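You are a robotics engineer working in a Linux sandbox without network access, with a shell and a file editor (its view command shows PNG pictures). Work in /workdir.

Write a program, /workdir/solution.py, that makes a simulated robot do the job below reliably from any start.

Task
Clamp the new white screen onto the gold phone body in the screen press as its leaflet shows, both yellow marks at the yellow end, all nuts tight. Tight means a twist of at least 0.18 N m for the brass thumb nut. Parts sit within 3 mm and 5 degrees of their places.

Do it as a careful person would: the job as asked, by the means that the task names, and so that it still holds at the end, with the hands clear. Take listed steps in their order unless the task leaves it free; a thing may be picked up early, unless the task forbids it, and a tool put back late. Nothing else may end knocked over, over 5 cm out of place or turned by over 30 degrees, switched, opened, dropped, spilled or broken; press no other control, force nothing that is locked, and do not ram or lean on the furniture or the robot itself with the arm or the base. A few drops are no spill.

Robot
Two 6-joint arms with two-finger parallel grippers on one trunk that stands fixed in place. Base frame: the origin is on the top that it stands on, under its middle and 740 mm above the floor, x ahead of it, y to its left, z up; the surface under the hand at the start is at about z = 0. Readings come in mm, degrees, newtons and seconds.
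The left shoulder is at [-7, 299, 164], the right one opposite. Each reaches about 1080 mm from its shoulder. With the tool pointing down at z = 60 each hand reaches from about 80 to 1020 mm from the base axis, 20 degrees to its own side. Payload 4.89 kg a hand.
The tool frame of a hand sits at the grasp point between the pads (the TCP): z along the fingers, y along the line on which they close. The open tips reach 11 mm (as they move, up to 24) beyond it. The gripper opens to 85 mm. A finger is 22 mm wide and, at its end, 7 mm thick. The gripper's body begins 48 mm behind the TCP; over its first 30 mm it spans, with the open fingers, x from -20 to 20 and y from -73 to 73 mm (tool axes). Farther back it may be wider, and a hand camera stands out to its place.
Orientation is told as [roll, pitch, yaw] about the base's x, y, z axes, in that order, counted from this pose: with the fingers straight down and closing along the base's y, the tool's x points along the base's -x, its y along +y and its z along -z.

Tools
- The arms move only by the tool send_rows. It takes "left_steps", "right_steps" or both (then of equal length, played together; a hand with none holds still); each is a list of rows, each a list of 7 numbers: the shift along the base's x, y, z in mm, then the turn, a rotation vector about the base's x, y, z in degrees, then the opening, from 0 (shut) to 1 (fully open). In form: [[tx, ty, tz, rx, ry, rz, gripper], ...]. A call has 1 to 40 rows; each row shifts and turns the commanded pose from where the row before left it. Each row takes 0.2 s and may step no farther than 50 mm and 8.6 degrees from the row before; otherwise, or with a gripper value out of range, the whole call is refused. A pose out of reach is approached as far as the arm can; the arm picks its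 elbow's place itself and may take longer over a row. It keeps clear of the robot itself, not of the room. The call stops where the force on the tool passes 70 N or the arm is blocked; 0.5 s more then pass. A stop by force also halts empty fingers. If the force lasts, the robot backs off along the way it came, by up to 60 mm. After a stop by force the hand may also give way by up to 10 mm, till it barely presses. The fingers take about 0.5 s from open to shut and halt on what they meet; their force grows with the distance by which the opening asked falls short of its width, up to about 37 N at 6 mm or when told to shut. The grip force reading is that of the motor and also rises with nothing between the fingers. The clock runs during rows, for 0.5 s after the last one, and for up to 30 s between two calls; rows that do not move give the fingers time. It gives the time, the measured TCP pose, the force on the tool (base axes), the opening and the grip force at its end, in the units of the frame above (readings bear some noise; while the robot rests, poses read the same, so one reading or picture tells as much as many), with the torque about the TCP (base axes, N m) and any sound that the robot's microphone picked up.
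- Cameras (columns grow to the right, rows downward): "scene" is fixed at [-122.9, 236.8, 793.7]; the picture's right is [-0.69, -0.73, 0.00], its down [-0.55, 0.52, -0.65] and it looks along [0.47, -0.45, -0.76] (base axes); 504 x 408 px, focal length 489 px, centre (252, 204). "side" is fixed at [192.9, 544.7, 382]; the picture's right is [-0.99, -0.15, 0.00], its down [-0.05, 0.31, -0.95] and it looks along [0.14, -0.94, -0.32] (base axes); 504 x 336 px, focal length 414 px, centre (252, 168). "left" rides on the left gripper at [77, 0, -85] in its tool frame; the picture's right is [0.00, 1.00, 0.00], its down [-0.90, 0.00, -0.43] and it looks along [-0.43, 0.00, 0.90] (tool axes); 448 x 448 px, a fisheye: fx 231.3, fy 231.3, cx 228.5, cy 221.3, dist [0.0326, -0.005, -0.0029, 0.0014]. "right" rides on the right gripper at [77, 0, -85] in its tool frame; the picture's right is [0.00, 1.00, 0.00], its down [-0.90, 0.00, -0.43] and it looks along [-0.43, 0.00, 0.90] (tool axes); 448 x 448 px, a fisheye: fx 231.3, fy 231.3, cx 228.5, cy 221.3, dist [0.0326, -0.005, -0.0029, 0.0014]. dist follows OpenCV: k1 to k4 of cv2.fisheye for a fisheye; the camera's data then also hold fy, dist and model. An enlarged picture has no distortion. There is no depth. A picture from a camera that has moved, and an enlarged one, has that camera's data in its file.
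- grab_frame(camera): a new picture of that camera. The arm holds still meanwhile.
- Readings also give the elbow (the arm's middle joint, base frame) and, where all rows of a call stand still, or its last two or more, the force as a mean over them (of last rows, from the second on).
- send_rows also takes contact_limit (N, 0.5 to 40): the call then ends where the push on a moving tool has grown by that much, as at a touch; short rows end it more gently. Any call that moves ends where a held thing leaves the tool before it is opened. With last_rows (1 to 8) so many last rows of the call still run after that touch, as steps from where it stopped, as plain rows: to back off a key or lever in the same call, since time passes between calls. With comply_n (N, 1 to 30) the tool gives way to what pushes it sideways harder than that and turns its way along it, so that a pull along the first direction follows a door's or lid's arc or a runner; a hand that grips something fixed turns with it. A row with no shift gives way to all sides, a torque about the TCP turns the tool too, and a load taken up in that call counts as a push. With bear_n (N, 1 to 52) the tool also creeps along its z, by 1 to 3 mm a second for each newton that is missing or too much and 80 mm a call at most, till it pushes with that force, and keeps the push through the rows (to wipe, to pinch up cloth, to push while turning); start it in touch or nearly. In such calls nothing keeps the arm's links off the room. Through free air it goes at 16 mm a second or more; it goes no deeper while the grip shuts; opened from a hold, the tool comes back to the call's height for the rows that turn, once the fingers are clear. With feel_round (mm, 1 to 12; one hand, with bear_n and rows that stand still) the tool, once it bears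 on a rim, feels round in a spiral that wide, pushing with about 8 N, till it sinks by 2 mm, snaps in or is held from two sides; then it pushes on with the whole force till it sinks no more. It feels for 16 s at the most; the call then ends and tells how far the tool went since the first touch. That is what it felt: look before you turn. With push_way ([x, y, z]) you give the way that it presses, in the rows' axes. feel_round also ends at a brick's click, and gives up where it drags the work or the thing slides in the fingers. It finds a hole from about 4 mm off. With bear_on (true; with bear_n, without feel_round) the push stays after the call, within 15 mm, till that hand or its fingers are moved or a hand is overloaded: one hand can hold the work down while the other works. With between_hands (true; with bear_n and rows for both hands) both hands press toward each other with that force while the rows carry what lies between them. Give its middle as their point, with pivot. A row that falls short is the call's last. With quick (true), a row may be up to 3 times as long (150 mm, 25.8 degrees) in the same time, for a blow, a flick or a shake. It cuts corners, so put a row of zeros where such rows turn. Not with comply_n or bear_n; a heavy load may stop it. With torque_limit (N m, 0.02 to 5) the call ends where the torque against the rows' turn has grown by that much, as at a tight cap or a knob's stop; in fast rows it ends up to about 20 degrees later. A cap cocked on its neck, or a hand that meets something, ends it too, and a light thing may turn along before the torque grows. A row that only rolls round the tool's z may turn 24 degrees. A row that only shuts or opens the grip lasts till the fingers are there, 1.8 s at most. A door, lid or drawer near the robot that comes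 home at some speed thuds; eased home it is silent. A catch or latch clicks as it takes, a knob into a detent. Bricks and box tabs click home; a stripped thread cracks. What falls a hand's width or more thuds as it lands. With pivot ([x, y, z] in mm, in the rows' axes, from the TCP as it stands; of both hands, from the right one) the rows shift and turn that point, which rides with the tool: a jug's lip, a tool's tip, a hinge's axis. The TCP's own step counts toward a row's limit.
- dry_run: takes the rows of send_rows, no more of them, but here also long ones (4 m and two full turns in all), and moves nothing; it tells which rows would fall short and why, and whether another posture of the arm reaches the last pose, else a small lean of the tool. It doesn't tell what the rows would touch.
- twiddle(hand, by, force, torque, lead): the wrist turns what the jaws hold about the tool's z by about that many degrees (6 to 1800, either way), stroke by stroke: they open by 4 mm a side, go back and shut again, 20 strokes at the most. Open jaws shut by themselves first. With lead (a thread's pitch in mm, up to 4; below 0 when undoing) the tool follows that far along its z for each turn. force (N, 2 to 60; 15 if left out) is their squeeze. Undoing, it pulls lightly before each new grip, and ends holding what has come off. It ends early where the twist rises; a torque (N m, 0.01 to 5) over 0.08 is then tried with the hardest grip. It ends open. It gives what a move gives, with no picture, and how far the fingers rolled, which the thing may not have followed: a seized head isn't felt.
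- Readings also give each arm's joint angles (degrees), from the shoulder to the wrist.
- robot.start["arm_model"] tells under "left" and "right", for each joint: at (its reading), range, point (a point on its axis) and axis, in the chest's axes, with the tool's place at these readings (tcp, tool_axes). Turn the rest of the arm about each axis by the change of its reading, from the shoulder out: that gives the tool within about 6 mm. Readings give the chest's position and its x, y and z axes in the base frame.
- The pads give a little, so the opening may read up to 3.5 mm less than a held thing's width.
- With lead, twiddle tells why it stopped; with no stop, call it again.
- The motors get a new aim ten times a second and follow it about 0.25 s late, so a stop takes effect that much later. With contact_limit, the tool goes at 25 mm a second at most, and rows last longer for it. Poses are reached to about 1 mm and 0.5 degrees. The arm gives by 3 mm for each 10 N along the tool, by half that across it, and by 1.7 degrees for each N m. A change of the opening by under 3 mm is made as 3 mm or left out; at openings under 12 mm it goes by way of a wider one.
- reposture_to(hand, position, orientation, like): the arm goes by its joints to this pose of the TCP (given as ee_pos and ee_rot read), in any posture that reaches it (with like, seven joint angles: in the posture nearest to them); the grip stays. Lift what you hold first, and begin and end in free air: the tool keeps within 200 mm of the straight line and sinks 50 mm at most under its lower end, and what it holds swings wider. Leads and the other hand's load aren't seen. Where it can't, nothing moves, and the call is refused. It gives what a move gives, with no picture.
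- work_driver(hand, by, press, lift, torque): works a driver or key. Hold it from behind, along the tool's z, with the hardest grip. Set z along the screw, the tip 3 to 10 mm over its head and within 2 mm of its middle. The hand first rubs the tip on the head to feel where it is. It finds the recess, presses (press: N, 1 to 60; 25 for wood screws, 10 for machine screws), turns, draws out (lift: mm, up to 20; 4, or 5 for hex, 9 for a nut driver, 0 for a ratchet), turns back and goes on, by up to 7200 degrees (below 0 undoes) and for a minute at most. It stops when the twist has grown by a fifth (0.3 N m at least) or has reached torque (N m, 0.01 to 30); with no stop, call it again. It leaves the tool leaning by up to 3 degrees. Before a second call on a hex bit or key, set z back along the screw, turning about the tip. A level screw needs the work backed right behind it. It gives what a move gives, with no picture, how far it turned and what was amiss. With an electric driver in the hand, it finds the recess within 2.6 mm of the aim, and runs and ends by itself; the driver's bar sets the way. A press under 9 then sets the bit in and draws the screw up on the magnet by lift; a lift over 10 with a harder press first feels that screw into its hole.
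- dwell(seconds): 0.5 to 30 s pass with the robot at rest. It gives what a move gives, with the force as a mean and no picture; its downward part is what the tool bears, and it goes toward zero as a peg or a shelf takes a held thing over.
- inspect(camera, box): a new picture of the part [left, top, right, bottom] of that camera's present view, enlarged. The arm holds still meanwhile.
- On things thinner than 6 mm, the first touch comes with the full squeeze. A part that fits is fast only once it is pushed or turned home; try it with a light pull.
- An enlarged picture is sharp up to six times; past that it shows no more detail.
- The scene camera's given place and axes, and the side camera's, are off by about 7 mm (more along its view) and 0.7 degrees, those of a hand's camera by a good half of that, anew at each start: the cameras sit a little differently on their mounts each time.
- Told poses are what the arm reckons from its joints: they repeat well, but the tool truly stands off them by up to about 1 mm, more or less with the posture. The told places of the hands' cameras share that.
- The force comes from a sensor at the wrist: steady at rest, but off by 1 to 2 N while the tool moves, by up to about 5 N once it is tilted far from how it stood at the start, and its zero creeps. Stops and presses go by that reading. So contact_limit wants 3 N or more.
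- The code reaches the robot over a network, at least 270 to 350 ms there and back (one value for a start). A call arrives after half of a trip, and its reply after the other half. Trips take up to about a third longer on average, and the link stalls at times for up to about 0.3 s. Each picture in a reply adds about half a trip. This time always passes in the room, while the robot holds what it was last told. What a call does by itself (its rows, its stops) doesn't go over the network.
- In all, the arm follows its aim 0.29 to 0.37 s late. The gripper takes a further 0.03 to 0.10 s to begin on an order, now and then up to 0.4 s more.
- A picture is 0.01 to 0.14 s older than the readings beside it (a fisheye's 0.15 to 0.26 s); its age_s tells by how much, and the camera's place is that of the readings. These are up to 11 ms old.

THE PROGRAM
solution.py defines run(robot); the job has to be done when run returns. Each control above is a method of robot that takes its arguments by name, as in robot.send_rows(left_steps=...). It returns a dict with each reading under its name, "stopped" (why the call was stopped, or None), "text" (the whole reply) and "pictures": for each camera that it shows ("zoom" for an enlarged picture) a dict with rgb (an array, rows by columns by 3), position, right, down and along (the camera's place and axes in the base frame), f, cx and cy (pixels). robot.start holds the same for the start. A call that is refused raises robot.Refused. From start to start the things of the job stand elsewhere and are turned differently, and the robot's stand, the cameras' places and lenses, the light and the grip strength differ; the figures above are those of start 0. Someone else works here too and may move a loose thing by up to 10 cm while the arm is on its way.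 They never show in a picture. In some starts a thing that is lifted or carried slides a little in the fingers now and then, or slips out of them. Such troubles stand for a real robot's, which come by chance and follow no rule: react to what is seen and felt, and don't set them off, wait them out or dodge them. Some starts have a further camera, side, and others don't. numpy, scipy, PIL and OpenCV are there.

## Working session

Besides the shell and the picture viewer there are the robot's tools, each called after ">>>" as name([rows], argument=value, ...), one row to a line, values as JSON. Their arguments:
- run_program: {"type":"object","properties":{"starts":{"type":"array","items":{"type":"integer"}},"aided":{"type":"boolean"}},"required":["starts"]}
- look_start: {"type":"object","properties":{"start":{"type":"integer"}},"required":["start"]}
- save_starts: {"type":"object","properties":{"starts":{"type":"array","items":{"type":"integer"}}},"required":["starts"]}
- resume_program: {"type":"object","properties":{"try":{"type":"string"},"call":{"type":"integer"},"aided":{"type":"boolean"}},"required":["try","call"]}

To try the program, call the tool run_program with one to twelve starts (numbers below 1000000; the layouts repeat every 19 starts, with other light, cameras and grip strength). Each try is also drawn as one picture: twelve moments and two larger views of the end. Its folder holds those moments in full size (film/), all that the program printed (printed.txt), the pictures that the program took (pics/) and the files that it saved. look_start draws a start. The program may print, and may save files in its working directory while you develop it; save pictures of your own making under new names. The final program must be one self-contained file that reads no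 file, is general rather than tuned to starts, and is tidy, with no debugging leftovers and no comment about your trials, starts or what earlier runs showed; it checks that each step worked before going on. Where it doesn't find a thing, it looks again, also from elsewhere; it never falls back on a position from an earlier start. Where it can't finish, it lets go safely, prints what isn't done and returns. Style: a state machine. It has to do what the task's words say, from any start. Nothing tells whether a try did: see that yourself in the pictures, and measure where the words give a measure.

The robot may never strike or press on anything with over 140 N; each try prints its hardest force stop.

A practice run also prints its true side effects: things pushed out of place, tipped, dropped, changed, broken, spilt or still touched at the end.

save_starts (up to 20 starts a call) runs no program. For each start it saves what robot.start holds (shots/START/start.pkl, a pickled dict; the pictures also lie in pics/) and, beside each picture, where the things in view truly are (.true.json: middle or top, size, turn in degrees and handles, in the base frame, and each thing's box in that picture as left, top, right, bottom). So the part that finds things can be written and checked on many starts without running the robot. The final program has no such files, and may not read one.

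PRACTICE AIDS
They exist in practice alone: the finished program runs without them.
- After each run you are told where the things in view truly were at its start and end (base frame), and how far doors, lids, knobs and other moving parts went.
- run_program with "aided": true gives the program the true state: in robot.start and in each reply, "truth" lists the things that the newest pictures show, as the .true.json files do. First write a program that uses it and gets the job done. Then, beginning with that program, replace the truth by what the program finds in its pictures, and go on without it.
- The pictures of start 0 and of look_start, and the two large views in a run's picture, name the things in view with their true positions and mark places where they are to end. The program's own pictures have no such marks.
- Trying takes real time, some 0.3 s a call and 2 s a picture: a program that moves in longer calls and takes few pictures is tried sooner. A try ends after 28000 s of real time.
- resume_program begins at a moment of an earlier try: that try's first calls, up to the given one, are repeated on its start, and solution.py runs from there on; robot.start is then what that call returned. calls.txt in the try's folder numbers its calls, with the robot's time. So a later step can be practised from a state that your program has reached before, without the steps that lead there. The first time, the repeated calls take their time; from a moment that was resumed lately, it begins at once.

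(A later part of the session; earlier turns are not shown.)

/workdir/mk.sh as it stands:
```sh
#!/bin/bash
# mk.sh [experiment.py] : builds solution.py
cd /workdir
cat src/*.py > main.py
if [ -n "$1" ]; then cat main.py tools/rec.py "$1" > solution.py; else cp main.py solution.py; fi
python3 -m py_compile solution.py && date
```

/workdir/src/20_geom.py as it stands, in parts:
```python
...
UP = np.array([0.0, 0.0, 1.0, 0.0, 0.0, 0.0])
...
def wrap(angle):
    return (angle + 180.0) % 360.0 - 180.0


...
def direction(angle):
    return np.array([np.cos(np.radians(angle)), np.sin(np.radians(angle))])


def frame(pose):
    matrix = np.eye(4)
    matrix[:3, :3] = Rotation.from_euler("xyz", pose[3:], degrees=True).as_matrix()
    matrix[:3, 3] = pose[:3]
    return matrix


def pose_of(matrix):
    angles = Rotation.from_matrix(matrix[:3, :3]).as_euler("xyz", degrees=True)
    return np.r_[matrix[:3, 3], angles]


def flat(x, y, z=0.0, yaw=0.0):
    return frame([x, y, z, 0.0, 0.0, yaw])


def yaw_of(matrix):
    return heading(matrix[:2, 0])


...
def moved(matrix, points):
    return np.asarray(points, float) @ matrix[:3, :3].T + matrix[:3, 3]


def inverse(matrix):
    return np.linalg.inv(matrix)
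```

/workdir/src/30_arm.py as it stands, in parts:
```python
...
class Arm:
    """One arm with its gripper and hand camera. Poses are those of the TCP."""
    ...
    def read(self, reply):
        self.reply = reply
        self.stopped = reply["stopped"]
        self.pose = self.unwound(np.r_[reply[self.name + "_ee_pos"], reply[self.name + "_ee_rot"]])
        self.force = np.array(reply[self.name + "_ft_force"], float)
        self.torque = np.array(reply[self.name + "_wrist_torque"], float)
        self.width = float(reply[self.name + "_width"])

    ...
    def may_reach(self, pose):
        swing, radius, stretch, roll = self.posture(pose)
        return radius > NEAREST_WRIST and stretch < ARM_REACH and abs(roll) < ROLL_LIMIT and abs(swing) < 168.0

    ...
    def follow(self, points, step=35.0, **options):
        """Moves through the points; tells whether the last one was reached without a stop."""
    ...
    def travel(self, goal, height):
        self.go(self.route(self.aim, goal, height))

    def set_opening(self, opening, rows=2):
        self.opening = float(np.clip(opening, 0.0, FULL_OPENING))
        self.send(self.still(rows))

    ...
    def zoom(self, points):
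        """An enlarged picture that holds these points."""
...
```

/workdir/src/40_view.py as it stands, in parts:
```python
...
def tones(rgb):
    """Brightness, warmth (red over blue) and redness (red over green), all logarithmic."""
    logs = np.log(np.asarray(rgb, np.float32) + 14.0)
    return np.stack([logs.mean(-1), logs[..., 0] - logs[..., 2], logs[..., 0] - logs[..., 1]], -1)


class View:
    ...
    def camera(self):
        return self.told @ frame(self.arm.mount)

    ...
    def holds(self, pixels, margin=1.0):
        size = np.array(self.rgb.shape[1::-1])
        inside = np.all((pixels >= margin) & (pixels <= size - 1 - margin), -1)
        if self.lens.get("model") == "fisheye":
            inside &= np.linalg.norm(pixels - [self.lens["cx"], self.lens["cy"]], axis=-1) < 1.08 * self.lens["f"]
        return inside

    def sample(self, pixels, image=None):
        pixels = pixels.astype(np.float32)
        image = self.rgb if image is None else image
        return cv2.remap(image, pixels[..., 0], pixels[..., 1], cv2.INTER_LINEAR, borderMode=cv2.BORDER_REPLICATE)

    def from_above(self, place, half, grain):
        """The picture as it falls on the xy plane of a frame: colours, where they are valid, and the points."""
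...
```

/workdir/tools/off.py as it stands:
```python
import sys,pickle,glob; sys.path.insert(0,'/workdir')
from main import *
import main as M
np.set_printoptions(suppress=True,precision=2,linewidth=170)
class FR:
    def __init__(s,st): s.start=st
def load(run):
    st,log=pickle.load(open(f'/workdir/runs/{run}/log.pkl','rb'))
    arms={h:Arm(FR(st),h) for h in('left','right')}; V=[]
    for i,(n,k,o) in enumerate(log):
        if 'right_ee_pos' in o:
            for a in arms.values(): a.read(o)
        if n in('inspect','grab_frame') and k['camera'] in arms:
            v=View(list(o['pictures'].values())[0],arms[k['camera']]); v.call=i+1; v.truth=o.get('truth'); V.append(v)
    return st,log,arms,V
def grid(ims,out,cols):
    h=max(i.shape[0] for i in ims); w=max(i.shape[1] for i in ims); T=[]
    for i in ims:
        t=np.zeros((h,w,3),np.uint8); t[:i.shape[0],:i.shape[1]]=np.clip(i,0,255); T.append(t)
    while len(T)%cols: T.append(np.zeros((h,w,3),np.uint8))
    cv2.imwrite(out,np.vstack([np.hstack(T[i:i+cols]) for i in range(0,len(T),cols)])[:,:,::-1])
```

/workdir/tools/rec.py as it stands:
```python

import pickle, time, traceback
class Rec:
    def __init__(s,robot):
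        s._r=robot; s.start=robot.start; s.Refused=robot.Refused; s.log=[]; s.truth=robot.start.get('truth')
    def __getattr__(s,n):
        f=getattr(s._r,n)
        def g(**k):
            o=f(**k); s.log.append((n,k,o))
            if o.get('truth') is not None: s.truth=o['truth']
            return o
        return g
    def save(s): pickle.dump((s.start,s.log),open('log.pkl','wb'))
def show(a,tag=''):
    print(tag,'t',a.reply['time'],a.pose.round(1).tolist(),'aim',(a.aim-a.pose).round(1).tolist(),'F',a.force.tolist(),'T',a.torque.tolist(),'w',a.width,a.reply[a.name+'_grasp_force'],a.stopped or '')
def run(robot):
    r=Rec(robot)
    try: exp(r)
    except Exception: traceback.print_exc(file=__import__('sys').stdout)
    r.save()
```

View /workdir/pics/m.png

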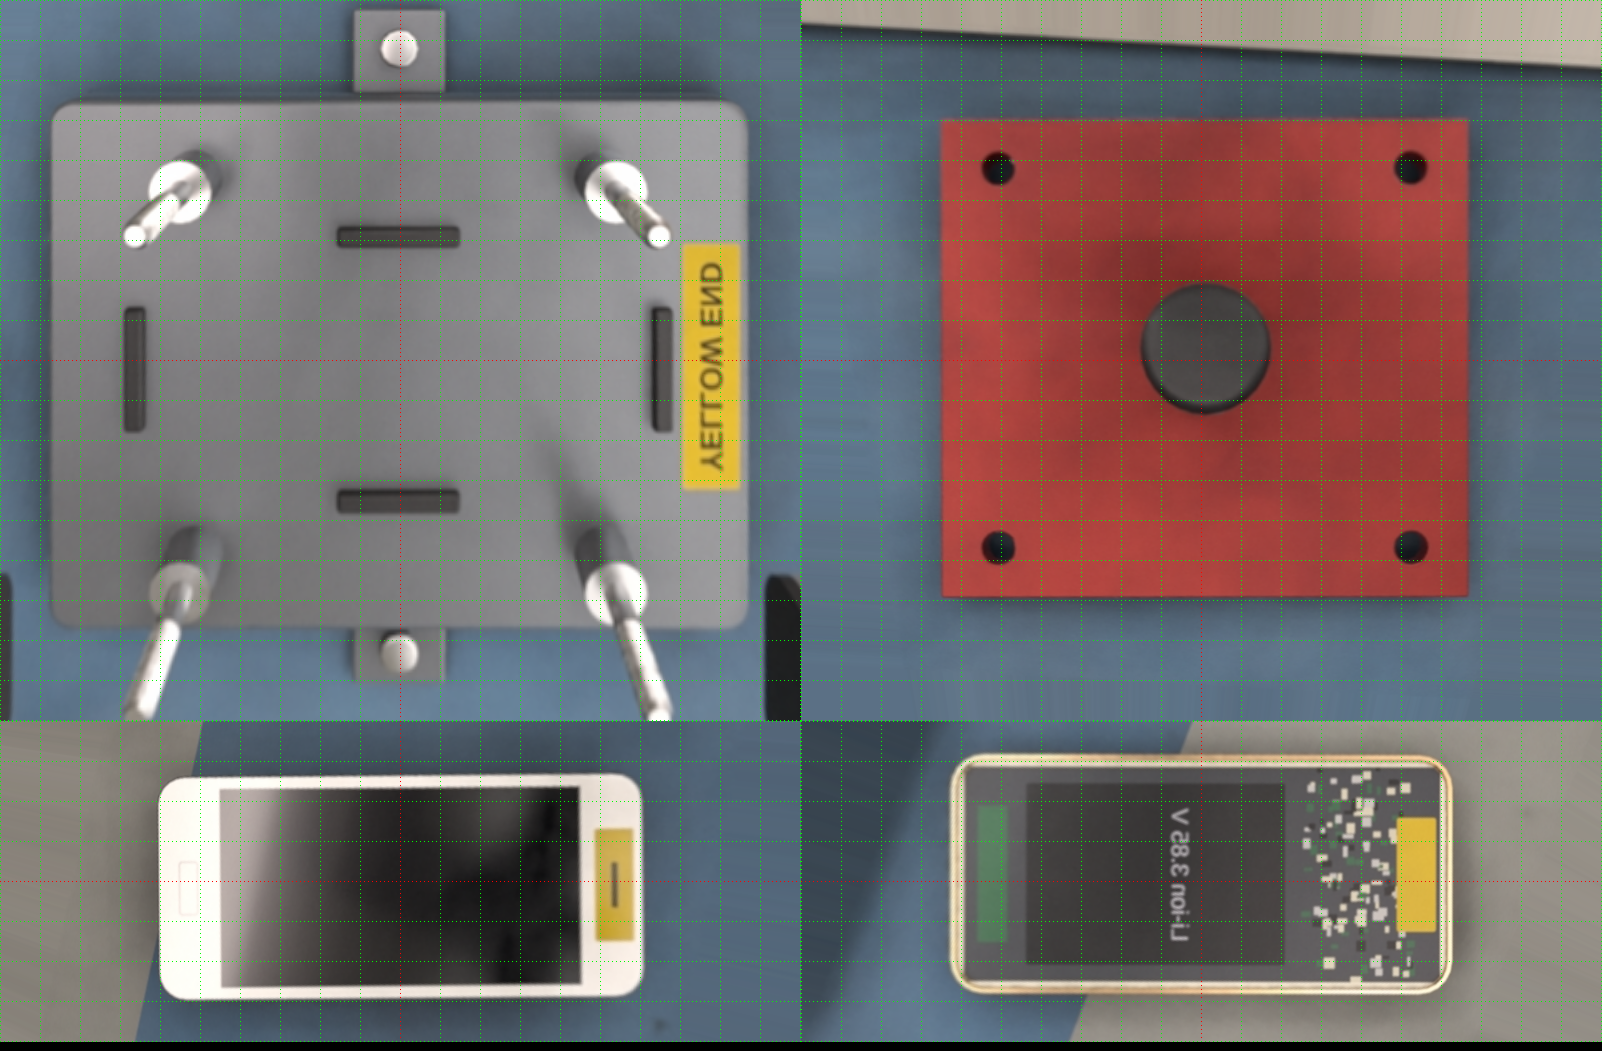

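```bash
cd /workdir; cat > src/25_things.py <<'EOF'

# ---------------------------------------------------------------- the things of the job

class Shape:
    """A level rectangle with rounded corners; a disc if the rounding is as large as it can be."""

    def __init__(self, half_x, half_y, rounding=0.0, x=0.0, y=0.0):
        self.half = np.array([half_x, half_y])
        self.rounding = rounding
        self.middle = np.array([x, y])

    def distance(self, points):
        """Distance from the outline, below 0 inside."""
        over = np.abs(points[..., :2] - self.middle) - self.half + self.rounding
        return np.linalg.norm(np.maximum(over, 0.0), axis=-1) + np.minimum(over.max(-1), 0.0) - self.rounding

    def outline(self):
        """Points on the straight sides (of a disc: all round) and the outward normals there."""
        if self.rounding >= self.half.max():
            normals = direction(np.linspace(0.0, 360.0, 24 if self.rounding < 6.0 else 60, endpoint=False)).T
            return self.middle + self.rounding * normals, normals
        points, normals = [], []
        for axis, sign in itertools.product((0, 1), (-1.0, 1.0)):
            normal, along = sign * np.eye(2)[axis], np.eye(2)[1 - axis]
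            span = self.half[1 - axis] - self.rounding - 1.2
            for offset in np.linspace(-span, span, int(0.8 * span) + 2):
                points.append(self.middle + self.half[axis] * normal + offset * along)
                normals.append(normal)
        return np.array(points), np.array(normals)


def disc(radius, x=0.0, y=0.0):
    return Shape(radius, radius, radius, x, y)


class Edge:
    """An outline at height z, inside which the picture has more of the tone than outside.

    With a foot, the outline is that of a block of one colour: where the camera
    sees the block's wall, the edge in the picture lies at the height of the foot.
    """

    def __init__(self, shape, z, tone, foot=None):
        points, normals = shape.outline()
        self.points = np.c_[points, np.full(len(points), z)]
        self.normals = np.c_[normals, np.zeros(len(points))]
        self.tone = np.array(tone, np.float32)
        self.foot = z if foot is None else foot


class Kind:
    """What a thing looks like. Its frame lies in the middle of its underside, x toward the yellow end."""

    def __init__(self, name, shape, face, paint, edges, symmetry=360.0, rests_at=0.0, height=None):
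        self.name = name
        self.shape = shape
        self.face = face
        self.paint = paint
        self.edges = edges
        self.symmetry = symmetry
        self.rests_at = rests_at
        self.height = height or face
        self.radius = float(np.linalg.norm(shape.half - shape.rounding) + shape.rounding)

    def corners(self, margin=0.0):
        x, y = self.shape.half + margin
        return np.array([[sx * x, sy * y, self.face] for sx in (-1, 1) for sy in (-1, 1)])


LIGHT, DARK = (0.33, 0.33, 0.33), (-0.33, -0.33, -0.33)
YELLOW, WARM, RED, GREEN = (0.5, 0.5, -1.0), (1.0, 0.0, -1.0), (1.0, -0.5, -0.5), (-1.0, 1.0, 0.0)
NOT_WARM, NOT_RED = (-1.0, 0.0, 1.0), (-1.0, 0.5, 0.5)
GROUND_RGB, MARK_RGB, HOLE_RGB = (105, 120, 135), (220, 182, 60), (35, 35, 38)

BED_TOP = 14.0
RIB_TOP = 17.0
COLLAR_TOP = 26.0
STUD_TOP = 57.0
STUDS = np.array([[50.0, 46.2], [-50.0, -46.2], [50.0, -46.2], [-50.0, 46.2]])
KNOB_RADIUS = 13.0

BED = Shape(85.0, 64.5, 5.0)
RIBS = [Shape(2.0, 15.0, 0.8, x=x) for x in (-64.2, 64.2)] + [Shape(15.0, 2.0, 0.8, y=y) for y in (-32.2, 32.2)]
LABEL = Shape(7.0, 30.0, 0.3, x=76.2)
PRESS = Kind(
    "screen press", BED, BED_TOP,
    [(BED, (135, 135, 142)), (LABEL, (200, 168, 58)), *((rib, (60, 58, 58)) for rib in RIBS)],
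    [Edge(LABEL, BED_TOP, YELLOW), *(Edge(rib, RIB_TOP, DARK, foot=BED_TOP) for rib in RIBS)])

MARK = Shape(4.65, 13.8, 0.5, x=52.6)
CASE, INSIDE = Shape(61.0, 29.0, 8.0), Shape(58.2, 26.2, 4.0)
BATTERY, STRIP = Shape(31.5, 22.0, 0.5, x=-11.0), Shape(3.5, 16.6, 0.3, x=-51.0)
BODY = Kind(
    "gold phone body", CASE, 6.0,
    [(CASE, (225, 200, 160)), (INSIDE, (90, 88, 92)), (Shape(14.0, 25.0, x=38.0), (120, 118, 115)),
     (BATTERY, (64, 62, 60)), (STRIP, (75, 120, 85)), (MARK, MARK_RGB)],
    [Edge(INSIDE, 6.0, DARK), Edge(BATTERY, 6.0, DARK), Edge(STRIP, 6.0, GREEN), Edge(MARK, 6.0, YELLOW)],
    height=7.0)

GLASS, DISPLAY = Shape(59.5, 27.5, 7.0), Shape(44.5, 24.5)
SCREEN = Kind(
    "new white screen", GLASS, 3.0,
    [(GLASS, (235, 232, 225)), (DISPLAY, (70, 70, 72)), (MARK, MARK_RGB)],
    [Edge(GLASS, 3.0, LIGHT), Edge(DISPLAY, 3.0, DARK), Edge(MARK, 3.0, YELLOW)],
    rests_at=13.0)

SHEET, HOLES = Shape(64.0, 58.0), [disc(4.0, *stud) for stud in STUDS]
PLATE = Kind(
    "red pressure plate", SHEET, 8.0,
    [(SHEET, (165, 65, 62)), (disc(KNOB_RADIUS), (85, 62, 60)), *((hole, HOLE_RGB) for hole in HOLES)],
    [Edge(SHEET, 8.0, RED, foot=2.0), *(Edge(hole, 8.0, NOT_RED) for hole in HOLES)],
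    symmetry=180.0, height=33.0)

BUFFER = Kind(
    "orange buffer", disc(8.0), 16.0,
    [(disc(8.0), (205, 105, 58)), (disc(3.5), (70, 42, 35))],
    [Edge(disc(8.0), 16.0, WARM), Edge(disc(3.5), 16.0, NOT_WARM)], symmetry=0.0)

NUT = Kind(
    "brass thumb nut", disc(12.3), 14.0,
    [(disc(12.3), (180, 140, 62)), (disc(3.1), HOLE_RGB)],
    [Edge(disc(12.0), 14.0, WARM), Edge(disc(3.1), 14.0, NOT_WARM)], symmetry=0.0)

EOF
cat > src/50_see.py <<'EOF'

# ---------------------------------------------------------------- finding and measuring

def template(kind, yaw, grain):
    """The tones of a thing seen from above, and the weight of each pixel."""
    border = 5.0
    count = int((kind.radius + border) / grain) + 1
    axis = np.arange(-count, count + 1) * grain
    points = np.stack(np.meshgrid(axis, axis), -1) @ flat(0.0, 0.0, yaw=yaw)[:2, :2]
    rgb = np.full(points.shape[:2] + (3,), GROUND_RGB, np.float32)
    for shape, colour in kind.paint:
        rgb += np.clip(0.5 - shape.distance(points) / grain, 0.0, 1.0)[..., None] * (colour - rgb)
    outside = kind.shape.distance(points)
    weight = np.where(outside < 0.0, 1.0, 1.0 if kind.symmetry == 0.0 else 0.4) * (outside < border)
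    return tones(cv2.GaussianBlur(rgb, (0, 0), 0.7)), (weight / weight.sum()).astype(np.float32)


def search(view, kind, around, span, grain, yaws=None, least=0.45):
    """Places within a span round a frame where the picture looks like the thing: (score, frame), best first."""
    if yaws is None:
        yaws = np.arange(0.0, kind.symmetry, 6.0) if kind.symmetry else [0.0]
    half = span + kind.radius + 5.0
    rgb, valid, points = view.from_above(around @ flat(0.0, 0.0, kind.face), (half, half), grain)
    if not valid.any():
        return []
    emphasis = np.float32([0.6 if kind.symmetry == 0.0 else 1.0, 1.0, 1.4])
    image, valid = tones(rgb) * emphasis, valid.astype(np.float32)
    layers = np.dstack([image, (image ** 2).sum(-1)])
    best, best_yaw = np.full(valid.shape, -1.0), np.zeros(valid.shape)
    for yaw in yaws:
        pattern, weight = template(kind, yaw, grain)
        pattern = pattern * emphasis
        pattern -= (pattern * weight[..., None]).sum((0, 1))
        shared = sum(cv2.filter2D(image[..., c], -1, pattern[..., c] * weight) for c in range(3))
        means = cv2.filter2D(layers, -1, weight)
        spread = means[..., 3] - (means[..., :3] ** 2).sum(-1) + ((pattern ** 2).sum(-1) * weight).sum()
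        score = 2.0 * shared / spread * (cv2.filter2D(valid, -1, weight) > 0.85)
        best_yaw[score > best] = yaw
        best = np.maximum(best, score)
    best[np.abs(moved(inverse(around), points)[..., :2]).max(-1) > span] = -1.0
    found = []
    while best.max() > least and len(found) < 30:
        at = np.unravel_index(best.argmax(), best.shape)
        place = around @ flat(*moved(inverse(around), points[at])[:2], yaw=best_yaw[at])
        found.append((float(best[at]), place))
        best[np.linalg.norm(points - points[at], axis=-1) < 1.6 * kind.shape.half.min()] = -1.0
    return found


def hidden_by_fingers(view, points):
    """Tells for each point whether a finger stands between it and the camera."""
    to_hand = inverse(view.hand)
    eye = moved(to_hand, view.camera()[:3, 3])
    rays = moved(to_hand, points) - eye
    rays[np.abs(rays) < 1e-9] = 1e-9
    inner, hidden = view.opening / 2.0, np.zeros(len(points), bool)
    low, high = np.array([-12.5, inner - 1.5, -tip_depth(view.opening) - 1.0]), np.array([12.5, inner + 16.0, 60.0])
    for mirror in ([1.0, 1.0, 1.0], [1.0, -1.0, 1.0]):
        shares = np.sort([(low * mirror - eye) / rays, (high * mirror - eye) / rays], axis=0)
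        hidden |= shares[0].max(-1) < np.minimum(shares[1].min(-1), 1.0)
    return hidden


def trace(view, kind, place, reach):
    """Looks up to `reach` mm across each edge of the thing for that edge in the picture.

    Gives the model's points, the pixels found for them, the edges' normals in
    the picture scaled to mm, and how many points should have been in sight.
    """
    eye = moved(inverse(place), view.camera()[:3, 3])
    parts, expected = [], 0
    for edge in kind.edges:
        points = edge.points.copy()
        points[((eye - points) * edge.normals).sum(1) > 0.0, 2] = edge.foot
        world = moved(place, points)
        pixels = view.pixels(world)
        along = view.pixels(moved(place, points + 0.1 * np.cross(edge.normals, [0.0, 0.0, 1.0]))) - pixels
        along /= np.linalg.norm(along, axis=1, keepdims=True)
        outward = view.pixels(moved(place, points + 0.1 * edge.normals)) - pixels
        across = along[:, ::-1] * [1.0, -1.0]
        scale = (outward * across).sum(1) / 0.1
        across, scale = across * np.sign(scale)[:, None], np.abs(scale)
        seen = view.holds(pixels, 4.0) & ~hidden_by_fingers(view, world)
        if not seen.any():
            continue
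        expected += seen.sum()
        width = max(2.0, reach * np.median(scale[seen]))
        steps = np.arange(-int(2.0 * width) - 6, int(2.0 * width) + 7) * 0.5
        lines = pixels[:, None] + steps[None, :, None] * across[:, None]
        image = view.rgb @ edge.tone
        profile = sum(view.sample(lines + k * along[:, None], image) for k in (-2, -1, 0, 1, 2)) / 5.0
        fall = -2.0 * np.gradient(cv2.GaussianBlur(profile, (7, 1), 1.2), axis=1)
        peak = 6 + (fall * np.exp(-0.5 * (steps / width) ** 2))[:, 6:-6].argmax(1)
        each = np.arange(len(points))
        for _ in range(3):
            peak = peak - 1 + np.stack([fall[each, peak + k] for k in (-1, 0, 1)], 1).argmax(1)
        before, top, after = (fall[each, peak + k] for k in (-1, 0, 1))
        shift = steps[peak] + 0.25 * (before - after) / np.minimum(before - 2.0 * top + after, -1e-6)
        good = seen & (top > max(2.5, 0.25 * np.median(top[seen]))) & (top >= before) & (top >= after)
        parts.append((points[good], (pixels + shift[:, None] * across)[good], (across / scale[:, None])[good]))
    if not parts:
        return np.zeros((0, 3)), np.zeros((0, 2)), np.zeros((0, 2)), 0
    return (*(np.concatenate(column) for column in zip(*parts)), expected)


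def measure(views, kind, place, freedom, reaches=(2.5, 1.2, 0.6, 0.4), mount_of=None):
    """Fits the thing's edges to the pictures. Gives its frame and the share of its edges that agree.

    `freedom` tells how far each of the six numbers of its pose may be off. With `mount_of`,
    the way in which that arm's camera sits on its mount is fitted too.
    """
    slack = np.r_[freedom, [8.0] * 3 + [1.0] * 3 if mount_of else []]
    free = slack > 0.0
    values = np.r_[np.zeros(6), mount_of.mount if mount_of else []]
    lift = flat(0.0, 0.0, kind.face)

    def apply(guess):
        values[free] = guess
        if mount_of:
            mount_of.mount = values[6:].copy()
        return place @ lift @ frame(values[:6]) @ inverse(lift)

    def misses(guess, traces):
        where = apply(guess)
        return np.concatenate([((view.pixels(moved(where, points)) - pixels) * normals).sum(1)
                               for view, (points, pixels, normals, _) in zip(views, traces)])

    for reach in reaches:
        traces = [trace(view, kind, apply(values[free]), reach) for view in views]
        if sum(len(found[0]) for found in traces) < 16:
            return place, 0.0
        soft = reach / 4.0
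        fit = least_squares(lambda guess: np.r_[misses(guess, traces), 0.3 * soft * guess / slack[free]],
                            values[free], loss="cauchy", f_scale=soft, max_nfev=25)
        apply(fit.x)
    agree = (np.abs(misses(fit.x, traces)) < 0.35).sum()
    return apply(fit.x), float(agree / sum(found[3] for found in traces))

EOF
cat >> src/30_arm.py <<'EOF'

def tip_depth(opening):
    """How far the fingertips reach beyond the TCP."""
    return float(np.interp(opening, [0.0, 20.0, 40.0, 60.0, 85.0], [24.0, 23.7, 22.0, 18.5, 11.0]))

EOF
./mk.sh
cat > /tmp/a.py <<'EOF'
import sys,time; sys.path.insert(0,'/workdir/tools')
from off import *
for s in range(10):
    st,log,arms,V=load(f'007_start{s}')
    V=[v for v in V if v.lens.get('model')=='fisheye']
    T=st['truth']+[t for v in V for t in v.truth]
    t0=time.time(); line=''
    for kind in (PRESS,BODY,SCREEN,PLATE,BUFFER,NUT):
        good=[];bad=[]
        for v in V[1:]:
            c=v.camera()[:3,3]
            for sc,pl in search(v,kind,flat(c[0],c[1],kind.rests_at),380,3.0 if kind.symmetry else 1.5,least=0.3):
                d=[(np.linalg.norm(np.array(t['centre'][:2])-pl[:2,3]),t) for t in T if t['name']==kind.name]
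                if d and min(x[0] for x in d)<12:
                    t=min(d,key=lambda x:x[0])[1]
                    good.append('%.2f'%sc+('' if kind.symmetry==0 or abs(wrap((yaw_of(pl)-t['yaw']-90)*360/kind.symmetry))<12 else '!'))
                else: bad.append((round(sc,2),int(pl[0,3]),int(pl[1,3]))+((int(yaw_of(pl)),) if kind is PRESS else ()))
        line+=f' {kind.name.split()[-1]} '+' '.join(good)+' X'+str(sorted(bad)[::-1][:3 if kind is PRESS else 1]).replace(' ','')
    print(s,round(time.time()-t0),line)
EOF
python3 /tmp/a.py
```

```text
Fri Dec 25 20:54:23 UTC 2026
0 26  press  X[(0.91,360,-34,0),(0.53,357,115,89),(0.5,477,55,-131)] body 0.91 X[(0.66,252,-214)] screen 0.91 0.94 X[(0.7,189,-25)] plate 0.74 0.72 X[(0.37,258,-633)] buffer 0.88 0.86 0.78 0.81 0.79 0.74 0.65 X[(0.54,336,191)] nut 0.91 0.88 0.87 0.80 0.81 0.79 0.76 0.72 X[(0.74,501,-447)]
1 27  press  X[(0.88,358,-40,0),(0.52,355,106,89),(0.5,472,49,-131)] body 0.90 X[(0.59,676,-681)] screen 0.70 0.73 X[(0.69,199,-82)] plate 0.81 0.82 X[(0.36,262,-630)] buffer 0.88 0.79 0.69 0.34 0.91 0.83 0.77 0.77 X[(0.57,335,183)] nut 0.92 0.88 0.87 0.87 0.82 0.76 0.73 X[(0.74,424,-129)]
2 26  press  X[(0.89,356,-38,0),(0.56,353,-388,102),(0.54,356,-386,102)] body 0.89 X[(0.59,683,-688)] screen 0.87 0.88 X[(0.68,146,-167)] plate 0.74 0.77 X[(0.36,260,-637)] buffer 0.88 0.87 0.80 0.72 0.90 0.83 0.75 0.63 X[(0.56,332,183)] nut 0.88 0.87 0.84 0.84 0.85 0.79 0.76 X[(0.75,226,-335)]
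3 25  press  X[(0.91,358,-45,0),(0.53,358,98,89),(0.53,355,-70,12)] body 0.88 X[(0.61,301,-279)] screen 0.80 0.92 X[(0.66,160,-78)] plate 0.81 0.82 X[(0.36,259,-637)] buffer 0.88 0.85 0.72 0.91 0.77 0.76 X[(0.58,337,173)] nut 0.90 0.89 0.87 0.82 0.84 0.80 0.72 0.71 X[(0.72,415,-358)]
4 25  press  X[(0.92,360,-41,0),(0.52,357,109,89),(0.5,474,49,-131)] body 0.93 0.89 X[(0.59,665,-699)] screen 0.71 0.71 X[(0.73,272,-174)] plate 0.78 0.77 X[(0.36,260,-822)] buffer 0.91 0.81 0.81 0.86 0.69 0.63 X[(0.55,338,182)] nut 0.89 0.88 0.88 0.79 0.81 0.80 0.75 0.65 X[(0.72,559,-448)]
5 24  press  X[(0.89,309,13,0),(0.52,423,106,-131),(0.47,485,-783,-72)] body 0.88 X[(0.59,212,-192)] screen 0.89 0.68 X[(0.65,159,-76)] plate 0.72 0.83 X[(0.37,209,-585)] buffer 0.90 0.80 0.78 0.62 0.85 0.81 0.80 0.68 X[(0.57,618,10)] nut 0.86 0.85 0.85 0.78 0.85 0.85 0.83 0.82 X[(0.72,445,-417)]
6 23  press  X[(0.87,353,-245,0),(0.87,350,-234,0),(0.58,350,-92,89)] body 0.91 X[(0.65,215,-423)] screen 0.82 X[(0.69,161,-230)] plate 0.85 0.64 X[] buffer 0.90 0.78 0.70 X[(0.65,329,-17)] nut 0.87 0.85 0.83 0.77 X[(0.73,430,-671)]
7 23  press  X[(0.89,358,-41,0),(0.53,360,-70,12),(0.52,355,105,89)] body 0.89 X[(0.62,292,-221)] screen 0.90 0.90 X[(0.69,148,-122)] plate 0.80 0.81 X[(0.36,267,-634)] buffer 0.90 0.82 0.70 0.85 0.82 0.69 X[(0.59,335,178)] nut 0.91 0.87 0.84 0.84 0.82 0.81 0.79 0.74 X[(0.73,312,-286)]
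8 23  press  X[(0.92,304,-146,0),(0.88,301,-136,0),(0.56,304,3,89)] body 0.61! 0.89 X[(0.59,736,-73)] screen 0.62 X[(0.67,712,-91)] plate 0.82 0.75 X[(0.34,721,-448)] buffer 0.92 0.87 0.80 0.86 0.84 0.74 X[(0.62,281,148)] nut 0.91 0.87 0.84 0.80 0.42 0.41 X[(0.74,299,-267)]
9 26  press  X[(0.89,307,4,0),(0.53,421,97,-131),(0.46,480,-783,-72)] body 0.75 0.90 X[(0.6,231,-216)] screen 0.93 0.90 X[(0.69,247,-112)] plate 0.78 0.84 X[(0.36,201,-585)] buffer 0.80 0.83 0.77 X[(0.58,611,1)] nut 0.90 0.89 0.88 0.86 0.81 0.79 0.75 0.73 X[(0.73,205,-294)]
```

```bash
cd /workdir; cat > /tmp/e.py <<'EOF'
def exp(robot):
    L,R=Arm(robot,'left'),Arm(robot,'right')
    L.travel(np.array([400,430,380,0,0,0.]),380)
    best=[]
    for th in (-65,-15,25,58):
        R.travel(np.r_[R.base+430*direction(th),330,0,15,th],330); v=R.view()
        if th>0: best+=search(v,PRESS,flat(350,-100),200,3.0)
    P=max(best,key=lambda b:b[0])[1]; V=[]
    def at(x,y,z,yaw,lean=0): return pose_of(P@frame([x,y,z,0,lean,yaw]))
    for yaw in (-90,0,90,180):
        R.travel(pose_of(P@flat(0,0,0,yaw)@flat(45,0,105)),100); V.append(R.zoom(moved(P,PRESS.corners())))
    P=search(V[0],PRESS,P,15,1.0,np.arange(-6,7,1.))[0][1]
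    for v in V:
        Q=search(v,PRESS,P,15,1.0,np.arange(-3,4,1.))[0][1]; print(pose_of(Q).round(1))
    P,sup=measure(V,PRESS,P,[10,10,0,0,0,5],(8,5,2.5,1.2,.6,.4),mount_of=R)
    print(pose_of(P).round(2),sup,R.mount.round(2))
    for a in ((0,0,280,0),(0,0,180,90),(-60,0,100,0),(100,60,120,0),(60,-80,120,0),(0,0,120,0,-35),(0,0,120,90,-35),(0,0,120,-90,-35),(90,0,130,0,40),(0,90,130,90,40)):
        R.travel(at(*a),100); R.zoom(moved(P,PRESS.corners()))
    def touch(pose,w,z0,z1,tag):
        R.set_opening(w,4)
        pose=np.array(pose,float); pose[2]=z0+tip_depth(w); R.travel(pose,100); show(R,'pre')
        pose[2]=z1+tip_depth(w)
        R.follow([pose],step=0.5,contact_limit=4); show(R,tag)
        R.read(robot.dwell(seconds=0.6)); show(R,'   dwell')
        R.follow([R.aim-1.0*UP]); R.read(robot.dwell(seconds=0.6)); show(R,'   deeper')
    for w in (0,16,25,40,55,70,85): touch(at(0,0,0,-90),w,BED_TOP+5,BED_TOP-8,'bed w%d'%w)
    touch(at(0,32.2,0,0),0,RIB_TOP+5,RIB_TOP-8,'rib')
    touch(at(50,46.2+3,0,0),0,STUD_TOP+5,STUD_TOP-8,'stud')
    touch(at(0,120,0,0),0,5,-8,'mat')
    touch([170,-120,0,0,0,0],0,5,-8,'table')
    R.set_opening(85,4)
    for t in robot.start['truth']:
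        kind={k.name:k for k in (BODY,SCREEN,PLATE)}.get(t['name'])
        if not kind: continue
        Q=flat(*t['centre'][:2],kind.rests_at,t['yaw']+90)
        if kind is PLATE: touch(pose_of(Q@flat(30,30,0,-90)),0,13,0,'plate');touch(pose_of(Q@flat(0,0,0,-90)),0,38,25,'knob')
        if kind is BODY: touch(pose_of(Q@flat(0,0,0,180)),0,12,0,'body');touch(pose_of(Q@flat(0,30,0,180)),0,12,0,'rim')
        if kind is SCREEN: touch(pose_of(Q),0,21,8,'screen')
        R.set_opening(85,4)
        for dx,z,lean,yaw in ((50,90,0,0),(70,200,0,0),(0,70,0,0),(0,100,-20,0),(50,100,0,80),(70,80,30,0)):
            p=np.r_[Q[:2,3]+dx*direction(yaw),z,0,lean,yaw]
            if R.may_reach(p): R.travel(p,90); R.zoom(moved(Q,kind.corners(5)))
    R.travel(at(0,0,200,0),200)
EOF
./mk.sh /tmp/e.py
```

```text
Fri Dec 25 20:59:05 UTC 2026
```

>>> run_program(starts=[0], aided=true)

```text
start 0: the program ran to its end; ended at 176 s after 81 calls; force stops 1, the hardest at 70 N; side effects: none; picture: runs/008_start0/film.png
truly, at the start (base frame, mm): gold phone body middle [184.0, -25.0, 4.0], turned 69.0 degrees; new white screen middle [262.0, -216.0, 15.0], turned -102.0 degrees; red pressure plate middle [445.0, -241.0, 17.0], turned -3.0 degrees; orange buffer middle [113.0, -260.0, 8.0], turned 50.0 degrees; orange buffer middle [301.0, -443.0, 8.0], turned -139.0 degrees; orange buffer middle [499.0, -448.0, 8.0], turned -133.0 degrees; orange buffer middle [198.0, -284.0, 8.0], turned -59.0 degrees; brass thumb nut middle [275.0, -348.0, 7.0], turned 87.0 degrees; brass thumb nut middle [371.0, -421.0, 7.0], turned 67.0 degrees; brass thumb nut middle [348.0, -336.0, 7.0], turned 21.0 degrees; brass thumb nut middle [427.0, -385.0, 7.0], turned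 -118.0 degrees; screen press leaflet middle [619.0, -195.0, 133.0], turned -90.0 degrees; folded orange t-shirt middle [270.0, -712.0, 29.0], turned -89.0 degrees; folded orange t-shirt middle [277.0, -709.0, 9.0], turned -91.0 degrees; rear housing middle [356.0, 220.0, 14.0], turned -90.0 degrees; bar phone leaflet middle [620.0, 365.0, 133.0], turned -90.0 degrees
truly, at the end (base frame, mm): gold phone body middle [184.0, -25.0, 4.0], turned 69.0 degrees; new white screen middle [262.0, -216.0, 15.0], turned -102.0 degrees; red pressure plate middle [445.0, -241.0, 17.0], turned -3.0 degrees; orange buffer middle [113.0, -260.0, 8.0], turned 50.0 degrees; orange buffer middle [301.0, -443.0, 8.0], turned -139.0 degrees; orange buffer middle [499.0, -448.0, 8.0], turned -133.0 degrees; orange buffer middle [198.0, -284.0, 8.0], turned -59.0 degrees; brass thumb nut middle [275.0, -348.0, 7.0], turned 87.0 degrees; brass thumb nut middle [371.0, -421.0, 7.0], turned 67.0 degrees; brass thumb nut middle [348.0, -336.0, 7.0], turned 21.0 degrees; brass thumb nut middle [427.0, -385.0, 7.0], turned -118.0 degrees; screen rest middle [262.0, -216.0, 7.0], turned -102.0 degrees; rear housing middle [356.0, 220.0, 14.0], turned -90.0 degrees; screen press leaflet middle [619.0, -195.0, 133.0], turned -90.0 degrees; bar phone leaflet middle [620.0, 365.0, 133.0], turned -90.0 degrees; number keypad middle [416.0, 505.0, 3.0], turned -90.0 degrees
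.1 
   deeper t 149.8 [357.0, -39.2, 33.9, -0.1, 0.0, -87.6] aim [-0.1, 0.0, -1.0, 0.0, 0.1, 0.0] F [-0.9, -0.1, 2.4] T [-0.08, -0.04, 0.04] w 55.2 0.4 
pre t 153.9 [357.2, -38.9, 34.9, -0.1, 0.0, -87.6] aim [-0.3, -0.1, -0.4, 0.1, 0.0, -0.0] F [-0.8, -1.2, -0.7] T [0.19, -0.11, 0.01] w 70.1 0.1 
bed w70 t 156.9 [357.0, -38.8, 30.2, -0.1, 0.0, -87.6] aim [0.0, 0.0, 0.0, 0.0, 0.0, 0.0] F [-0.6, 0.2, 1.4] T [-0.05, -0.04, 0.02] w 70.4 0.5 stopped in row 11 (right hand): the force on the tool changed by as much as was asked; the commanded pose now lies on the row's line, as far along as the tool got
   dwell t 158.3 [357.0, -38.8, 30.2, -0.1, 0.0, -87.6] aim [0.0, 0.0, 0.0, 0.0, 0.0, 0.0] F [-0.2, 0.4, 1.4] T [-0.09, 0.02, 0.02] w 70.4 0.2 
   deeper t 161.1 [357.0, -38.8, 30.2, -0.1, 0.0, -87.6] aim [0.0, 0.0, -1.0, 0.0, 0.0, 0.0] F [-1.0, 0.0, 3.5] T [-0.07, -0.05, 0.04] w 70.4 0.4 
pre t 165.4 [356.9, -39.2, 30.0, 0.3, -0.2, -87.6] aim [0.0, 0.2, 0.0, -0.3, 0.2, -0.0] F [-0.9, 0.2, -0.2] T [-0.03, -0.12, 0.02] w 85.2 0.1 
bed w85 t 169.3 [356.8, -38.9, 25.3, 0.2, -0.1, -87.6] aim [0.0, 0.0, 0.0, 0.0, 0.0, 0.0] F [-0.5, -0.1, 0.6] T [0.02, -0.04, 0.03] w 85.2 0.2 stopped in row 15 (right hand): the force on the tool changed by as much as was asked; the commanded pose now lies on the row's line, as far along as the tool got
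   dwell t 170.7 [356.8, -38.9, 25.3, 0.3, -0.2, -87.6] aim [0.0, 0.0, 0.0, -0.1, 0.1, 0.0] F [-0.6, -0.1, 0.9] T [0.01, -0.05, 0.03] w 85.2 0.2 
   deeper t 173.6 [356.8, -38.9, 25.2, 0.1, -0.1, -87.6] aim [0.0, 0.0, -0.9, 0.1, 0.0, 0.0] F [-0.8, -0.5, 2.7] T [0.02, 0.03, 0.05] w 85.2 0.3 
Traceback (most recent call last):
  File "solution.py", line 561, in run
    try: exp(r)
         ~~~^^^
  File "solution.py", line 590, in exp
    touch(at(0,32.2,0,0),0,RIB_TOP+5,RIB_TOP-8,'rib')
    ~~~~~^^^^^^^^^^^^^^^^^^^^^^^^^^^^^^^^^^^^^^^^^^^^
  File "solution.py", line 584, in touch
    pose=np.array(pose,float); pose[2]=z0+tip_depth(w); R.travel(pose,100); show(R,'pre')
                                                        ~~~~~~~~^^^^^^^^^^
  File "solution.py", line 315, in travel
    self.go(self.route(self.aim, goal, height))
    ~~~~~~~^^^^^^^^^^^^^^^^^^^^^^^^^^^^^^^^^^^^
  File "solution.py", line 312, in go
    raise Trouble(f"the {self.name} arm did not arrive ({self.stopped})")
<run_path>.Trouble: the right arm did not arrive (stopped in row 3 (right hand): the held thing left the tool; the commanded pose is now the measured one)
```

```bash
cd /workdir; d=$(ls -d runs/* | tail -1); echo $d; grep -v '^pre' $d/printed.txt | sed -E 's/T \[[^]]*\]//; s/t [0-9.]+ //' | cut -c1-170
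```

```text
runs/008_start0
[359.9 -40.    0.    0.    0.    0. ]
[362.  -39.1   0.    0.    0.    0. ]
[359.1 -37.9   0.    0.    0.    0. ]
[358.  -38.9   0.    0.    0.    0. ]
[356.95 -38.98   0.     0.     0.     2.39] 0.7572674418604651 [-1.92 -1.81  7.11  0.47  1.16 -2.17]
bed w0 [357.4, -37.6, 37.9, 0.1, 0.0, -87.6] aim [0.0, 0.0, 0.0, 0.0, 0.0, 0.0] F [-0.6, -0.3, 0.2]  w 0.0 29.5 stopped in row 16 (right hand): the force on the tool chan
   dwell [357.4, -37.6, 37.9, 0.1, 0.0, -87.6] aim [0.0, 0.0, 0.0, 0.0, 0.0, 0.0] F [-0.7, -0.1, 0.2]  w 0.0 29.6 
   deeper [357.4, -37.6, 37.8, 0.1, 0.0, -87.6] aim [0.0, 0.0, -0.9, 0.0, 0.0, 0.0] F [-1.1, -0.3, 2.7]  w 0.0 30.0 
bed w16 [356.8, -39.0, 38.2, 0.1, 0.0, -87.6] aim [0.0, 0.0, 0.0, 0.0, 0.0, 0.0] F [-0.4, 0.2, 0.8]  w 16.1 0.0 stopped in row 12 (right hand): the force on the tool chan
   dwell [356.8, -39.0, 38.2, 0.1, 0.0, -87.6] aim [0.0, 0.0, 0.0, 0.0, 0.0, 0.0] F [-0.3, 0.1, 0.3]  w 16.1 0.1 
   deeper [356.8, -39.0, 38.2, 0.0, 0.0, -87.6] aim [0.0, 0.0, -1.0, 0.1, 0.0, 0.0] F [-0.8, -0.6, 3.2]  w 16.1 0.4 
bed w25 [356.3, -39.4, 37.9, -0.2, -0.1, -87.6] aim [0.0, 0.0, 0.0, 0.0, 0.0, 0.0] F [-0.4, 0.6, 0.5]  w 25.1 0.1 stopped in row 14 (right hand): the force on the tool ch
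   dwell [356.3, -39.4, 37.9, -0.2, -0.1, -87.6] aim [0.0, 0.0, 0.0, 0.0, 0.0, 0.0] F [-0.7, 0.4, 0.3]  w 25.1 0.1 
   deeper [356.3, -39.4, 37.9, -0.1, -0.1, -87.6] aim [0.0, 0.0, -1.0, -0.1, 0.0, -0.0] F [-0.8, 0.1, 3.0]  w 24.8 0.1 
bed w40 [357.3, -38.5, 36.7, -0.1, 0.1, -87.6] aim [0.0, 0.0, 0.0, 0.0, 0.0, 0.0] F [-0.5, -0.4, 0.9]  w 40.0 0.1 stopped in row 14 (right hand): the force on the tool ch
   dwell [357.3, -38.5, 36.7, -0.1, 0.1, -87.6] aim [0.0, 0.0, 0.0, 0.0, 0.0, 0.0] F [-0.9, -0.2, 0.7]  w 40.0 0.1 
   deeper [357.3, -38.5, 36.7, -0.1, 0.1, -87.6] aim [0.0, 0.0, -1.0, 0.0, 0.0, 0.0] F [-1.3, -0.4, 2.8]  w 40.0 0.4 
bed w55 [356.9, -39.2, 33.9, -0.1, 0.1, -87.6] aim [0.0, 0.0, 0.0, 0.0, 0.0, 0.0] F [-0.5, 0.2, 0.5]  w 55.2 0.1 stopped in row 11 (right hand): the force on the tool cha
   dwell [356.9, -39.2, 33.9, -0.1, 0.1, -87.6] aim [0.0, 0.0, 0.0, 0.0, 0.0, 0.0] F [-0.7, 0.2, 0.3]  w 55.2 0.1 
   deeper [357.0, -39.2, 33.9, -0.1, 0.0, -87.6] aim [-0.1, 0.0, -1.0, 0.0, 0.1, 0.0] F [-0.9, -0.1, 2.4]  w 55.2 0.4 
bed w70 [357.0, -38.8, 30.2, -0.1, 0.0, -87.6] aim [0.0, 0.0, 0.0, 0.0, 0.0, 0.0] F [-0.6, 0.2, 1.4]  w 70.4 0.5 stopped in row 11 (right hand): the force on the tool cha
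   dwell [357.0, -38.8, 30.2, -0.1, 0.0, -87.6] aim [0.0, 0.0, 0.0, 0.0, 0.0, 0.0] F [-0.2, 0.4, 1.4]  w 70.4 0.2 
   deeper [357.0, -38.8, 30.2, -0.1, 0.0, -87.6] aim [0.0, 0.0, -1.0, 0.0, 0.0, 0.0] F [-1.0, 0.0, 3.5]  w 70.4 0.4 
bed w85 [356.8, -38.9, 25.3, 0.2, -0.1, -87.6] aim [0.0, 0.0, 0.0, 0.0, 0.0, 0.0] F [-0.5, -0.1, 0.6]  w 85.2 0.2 stopped in row 15 (right hand): the force on the tool ch
   dwell [356.8, -38.9, 25.3, 0.3, -0.2, -87.6] aim [0.0, 0.0, 0.0, -0.1, 0.1, 0.0] F [-0.6, -0.1, 0.9]  w 85.2 0.2 
   deeper [356.8, -38.9, 25.2, 0.1, -0.1, -87.6] aim [0.0, 0.0, -0.9, 0.1, 0.0, 0.0] F [-0.8, -0.5, 2.7]  w 85.2 0.3 
Traceback (most recent call last):
  File "solution.py", line 561, in run
    try: exp(r)
         ~~~^^^
  File "solution.py", line 590, in exp
    touch(at(0,32.2,0,0),0,RIB_TOP+5,RIB_TOP-8,'rib')
    ~~~~~^^^^^^^^^^^^^^^^^^^^^^^^^^^^^^^^^^^^^^^^^^^^
  File "solution.py", line 584, in touch
    pose=np.array(pose,float); pose[2]=z0+tip_depth(w); R.travel(pose,100); show(R,'pre')
                                                        ~~~~~~~~^^^^^^^^^^
  File "solution.py", line 315, in travel
    self.go(self.route(self.aim, goal, height))
    ~~~~~~~^^^^^^^^^^^^^^^^^^^^^^^^^^^^^^^^^^^^
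  File "solution.py", line 312, in go
    raise Trouble(f"the {self.name} arm did not arrive ({self.stopped})")
<run_path>.Trouble: the right arm did not arrive (stopped in row 3 (right hand): the held thing left the tool; the commanded pose is now the measured one)
```

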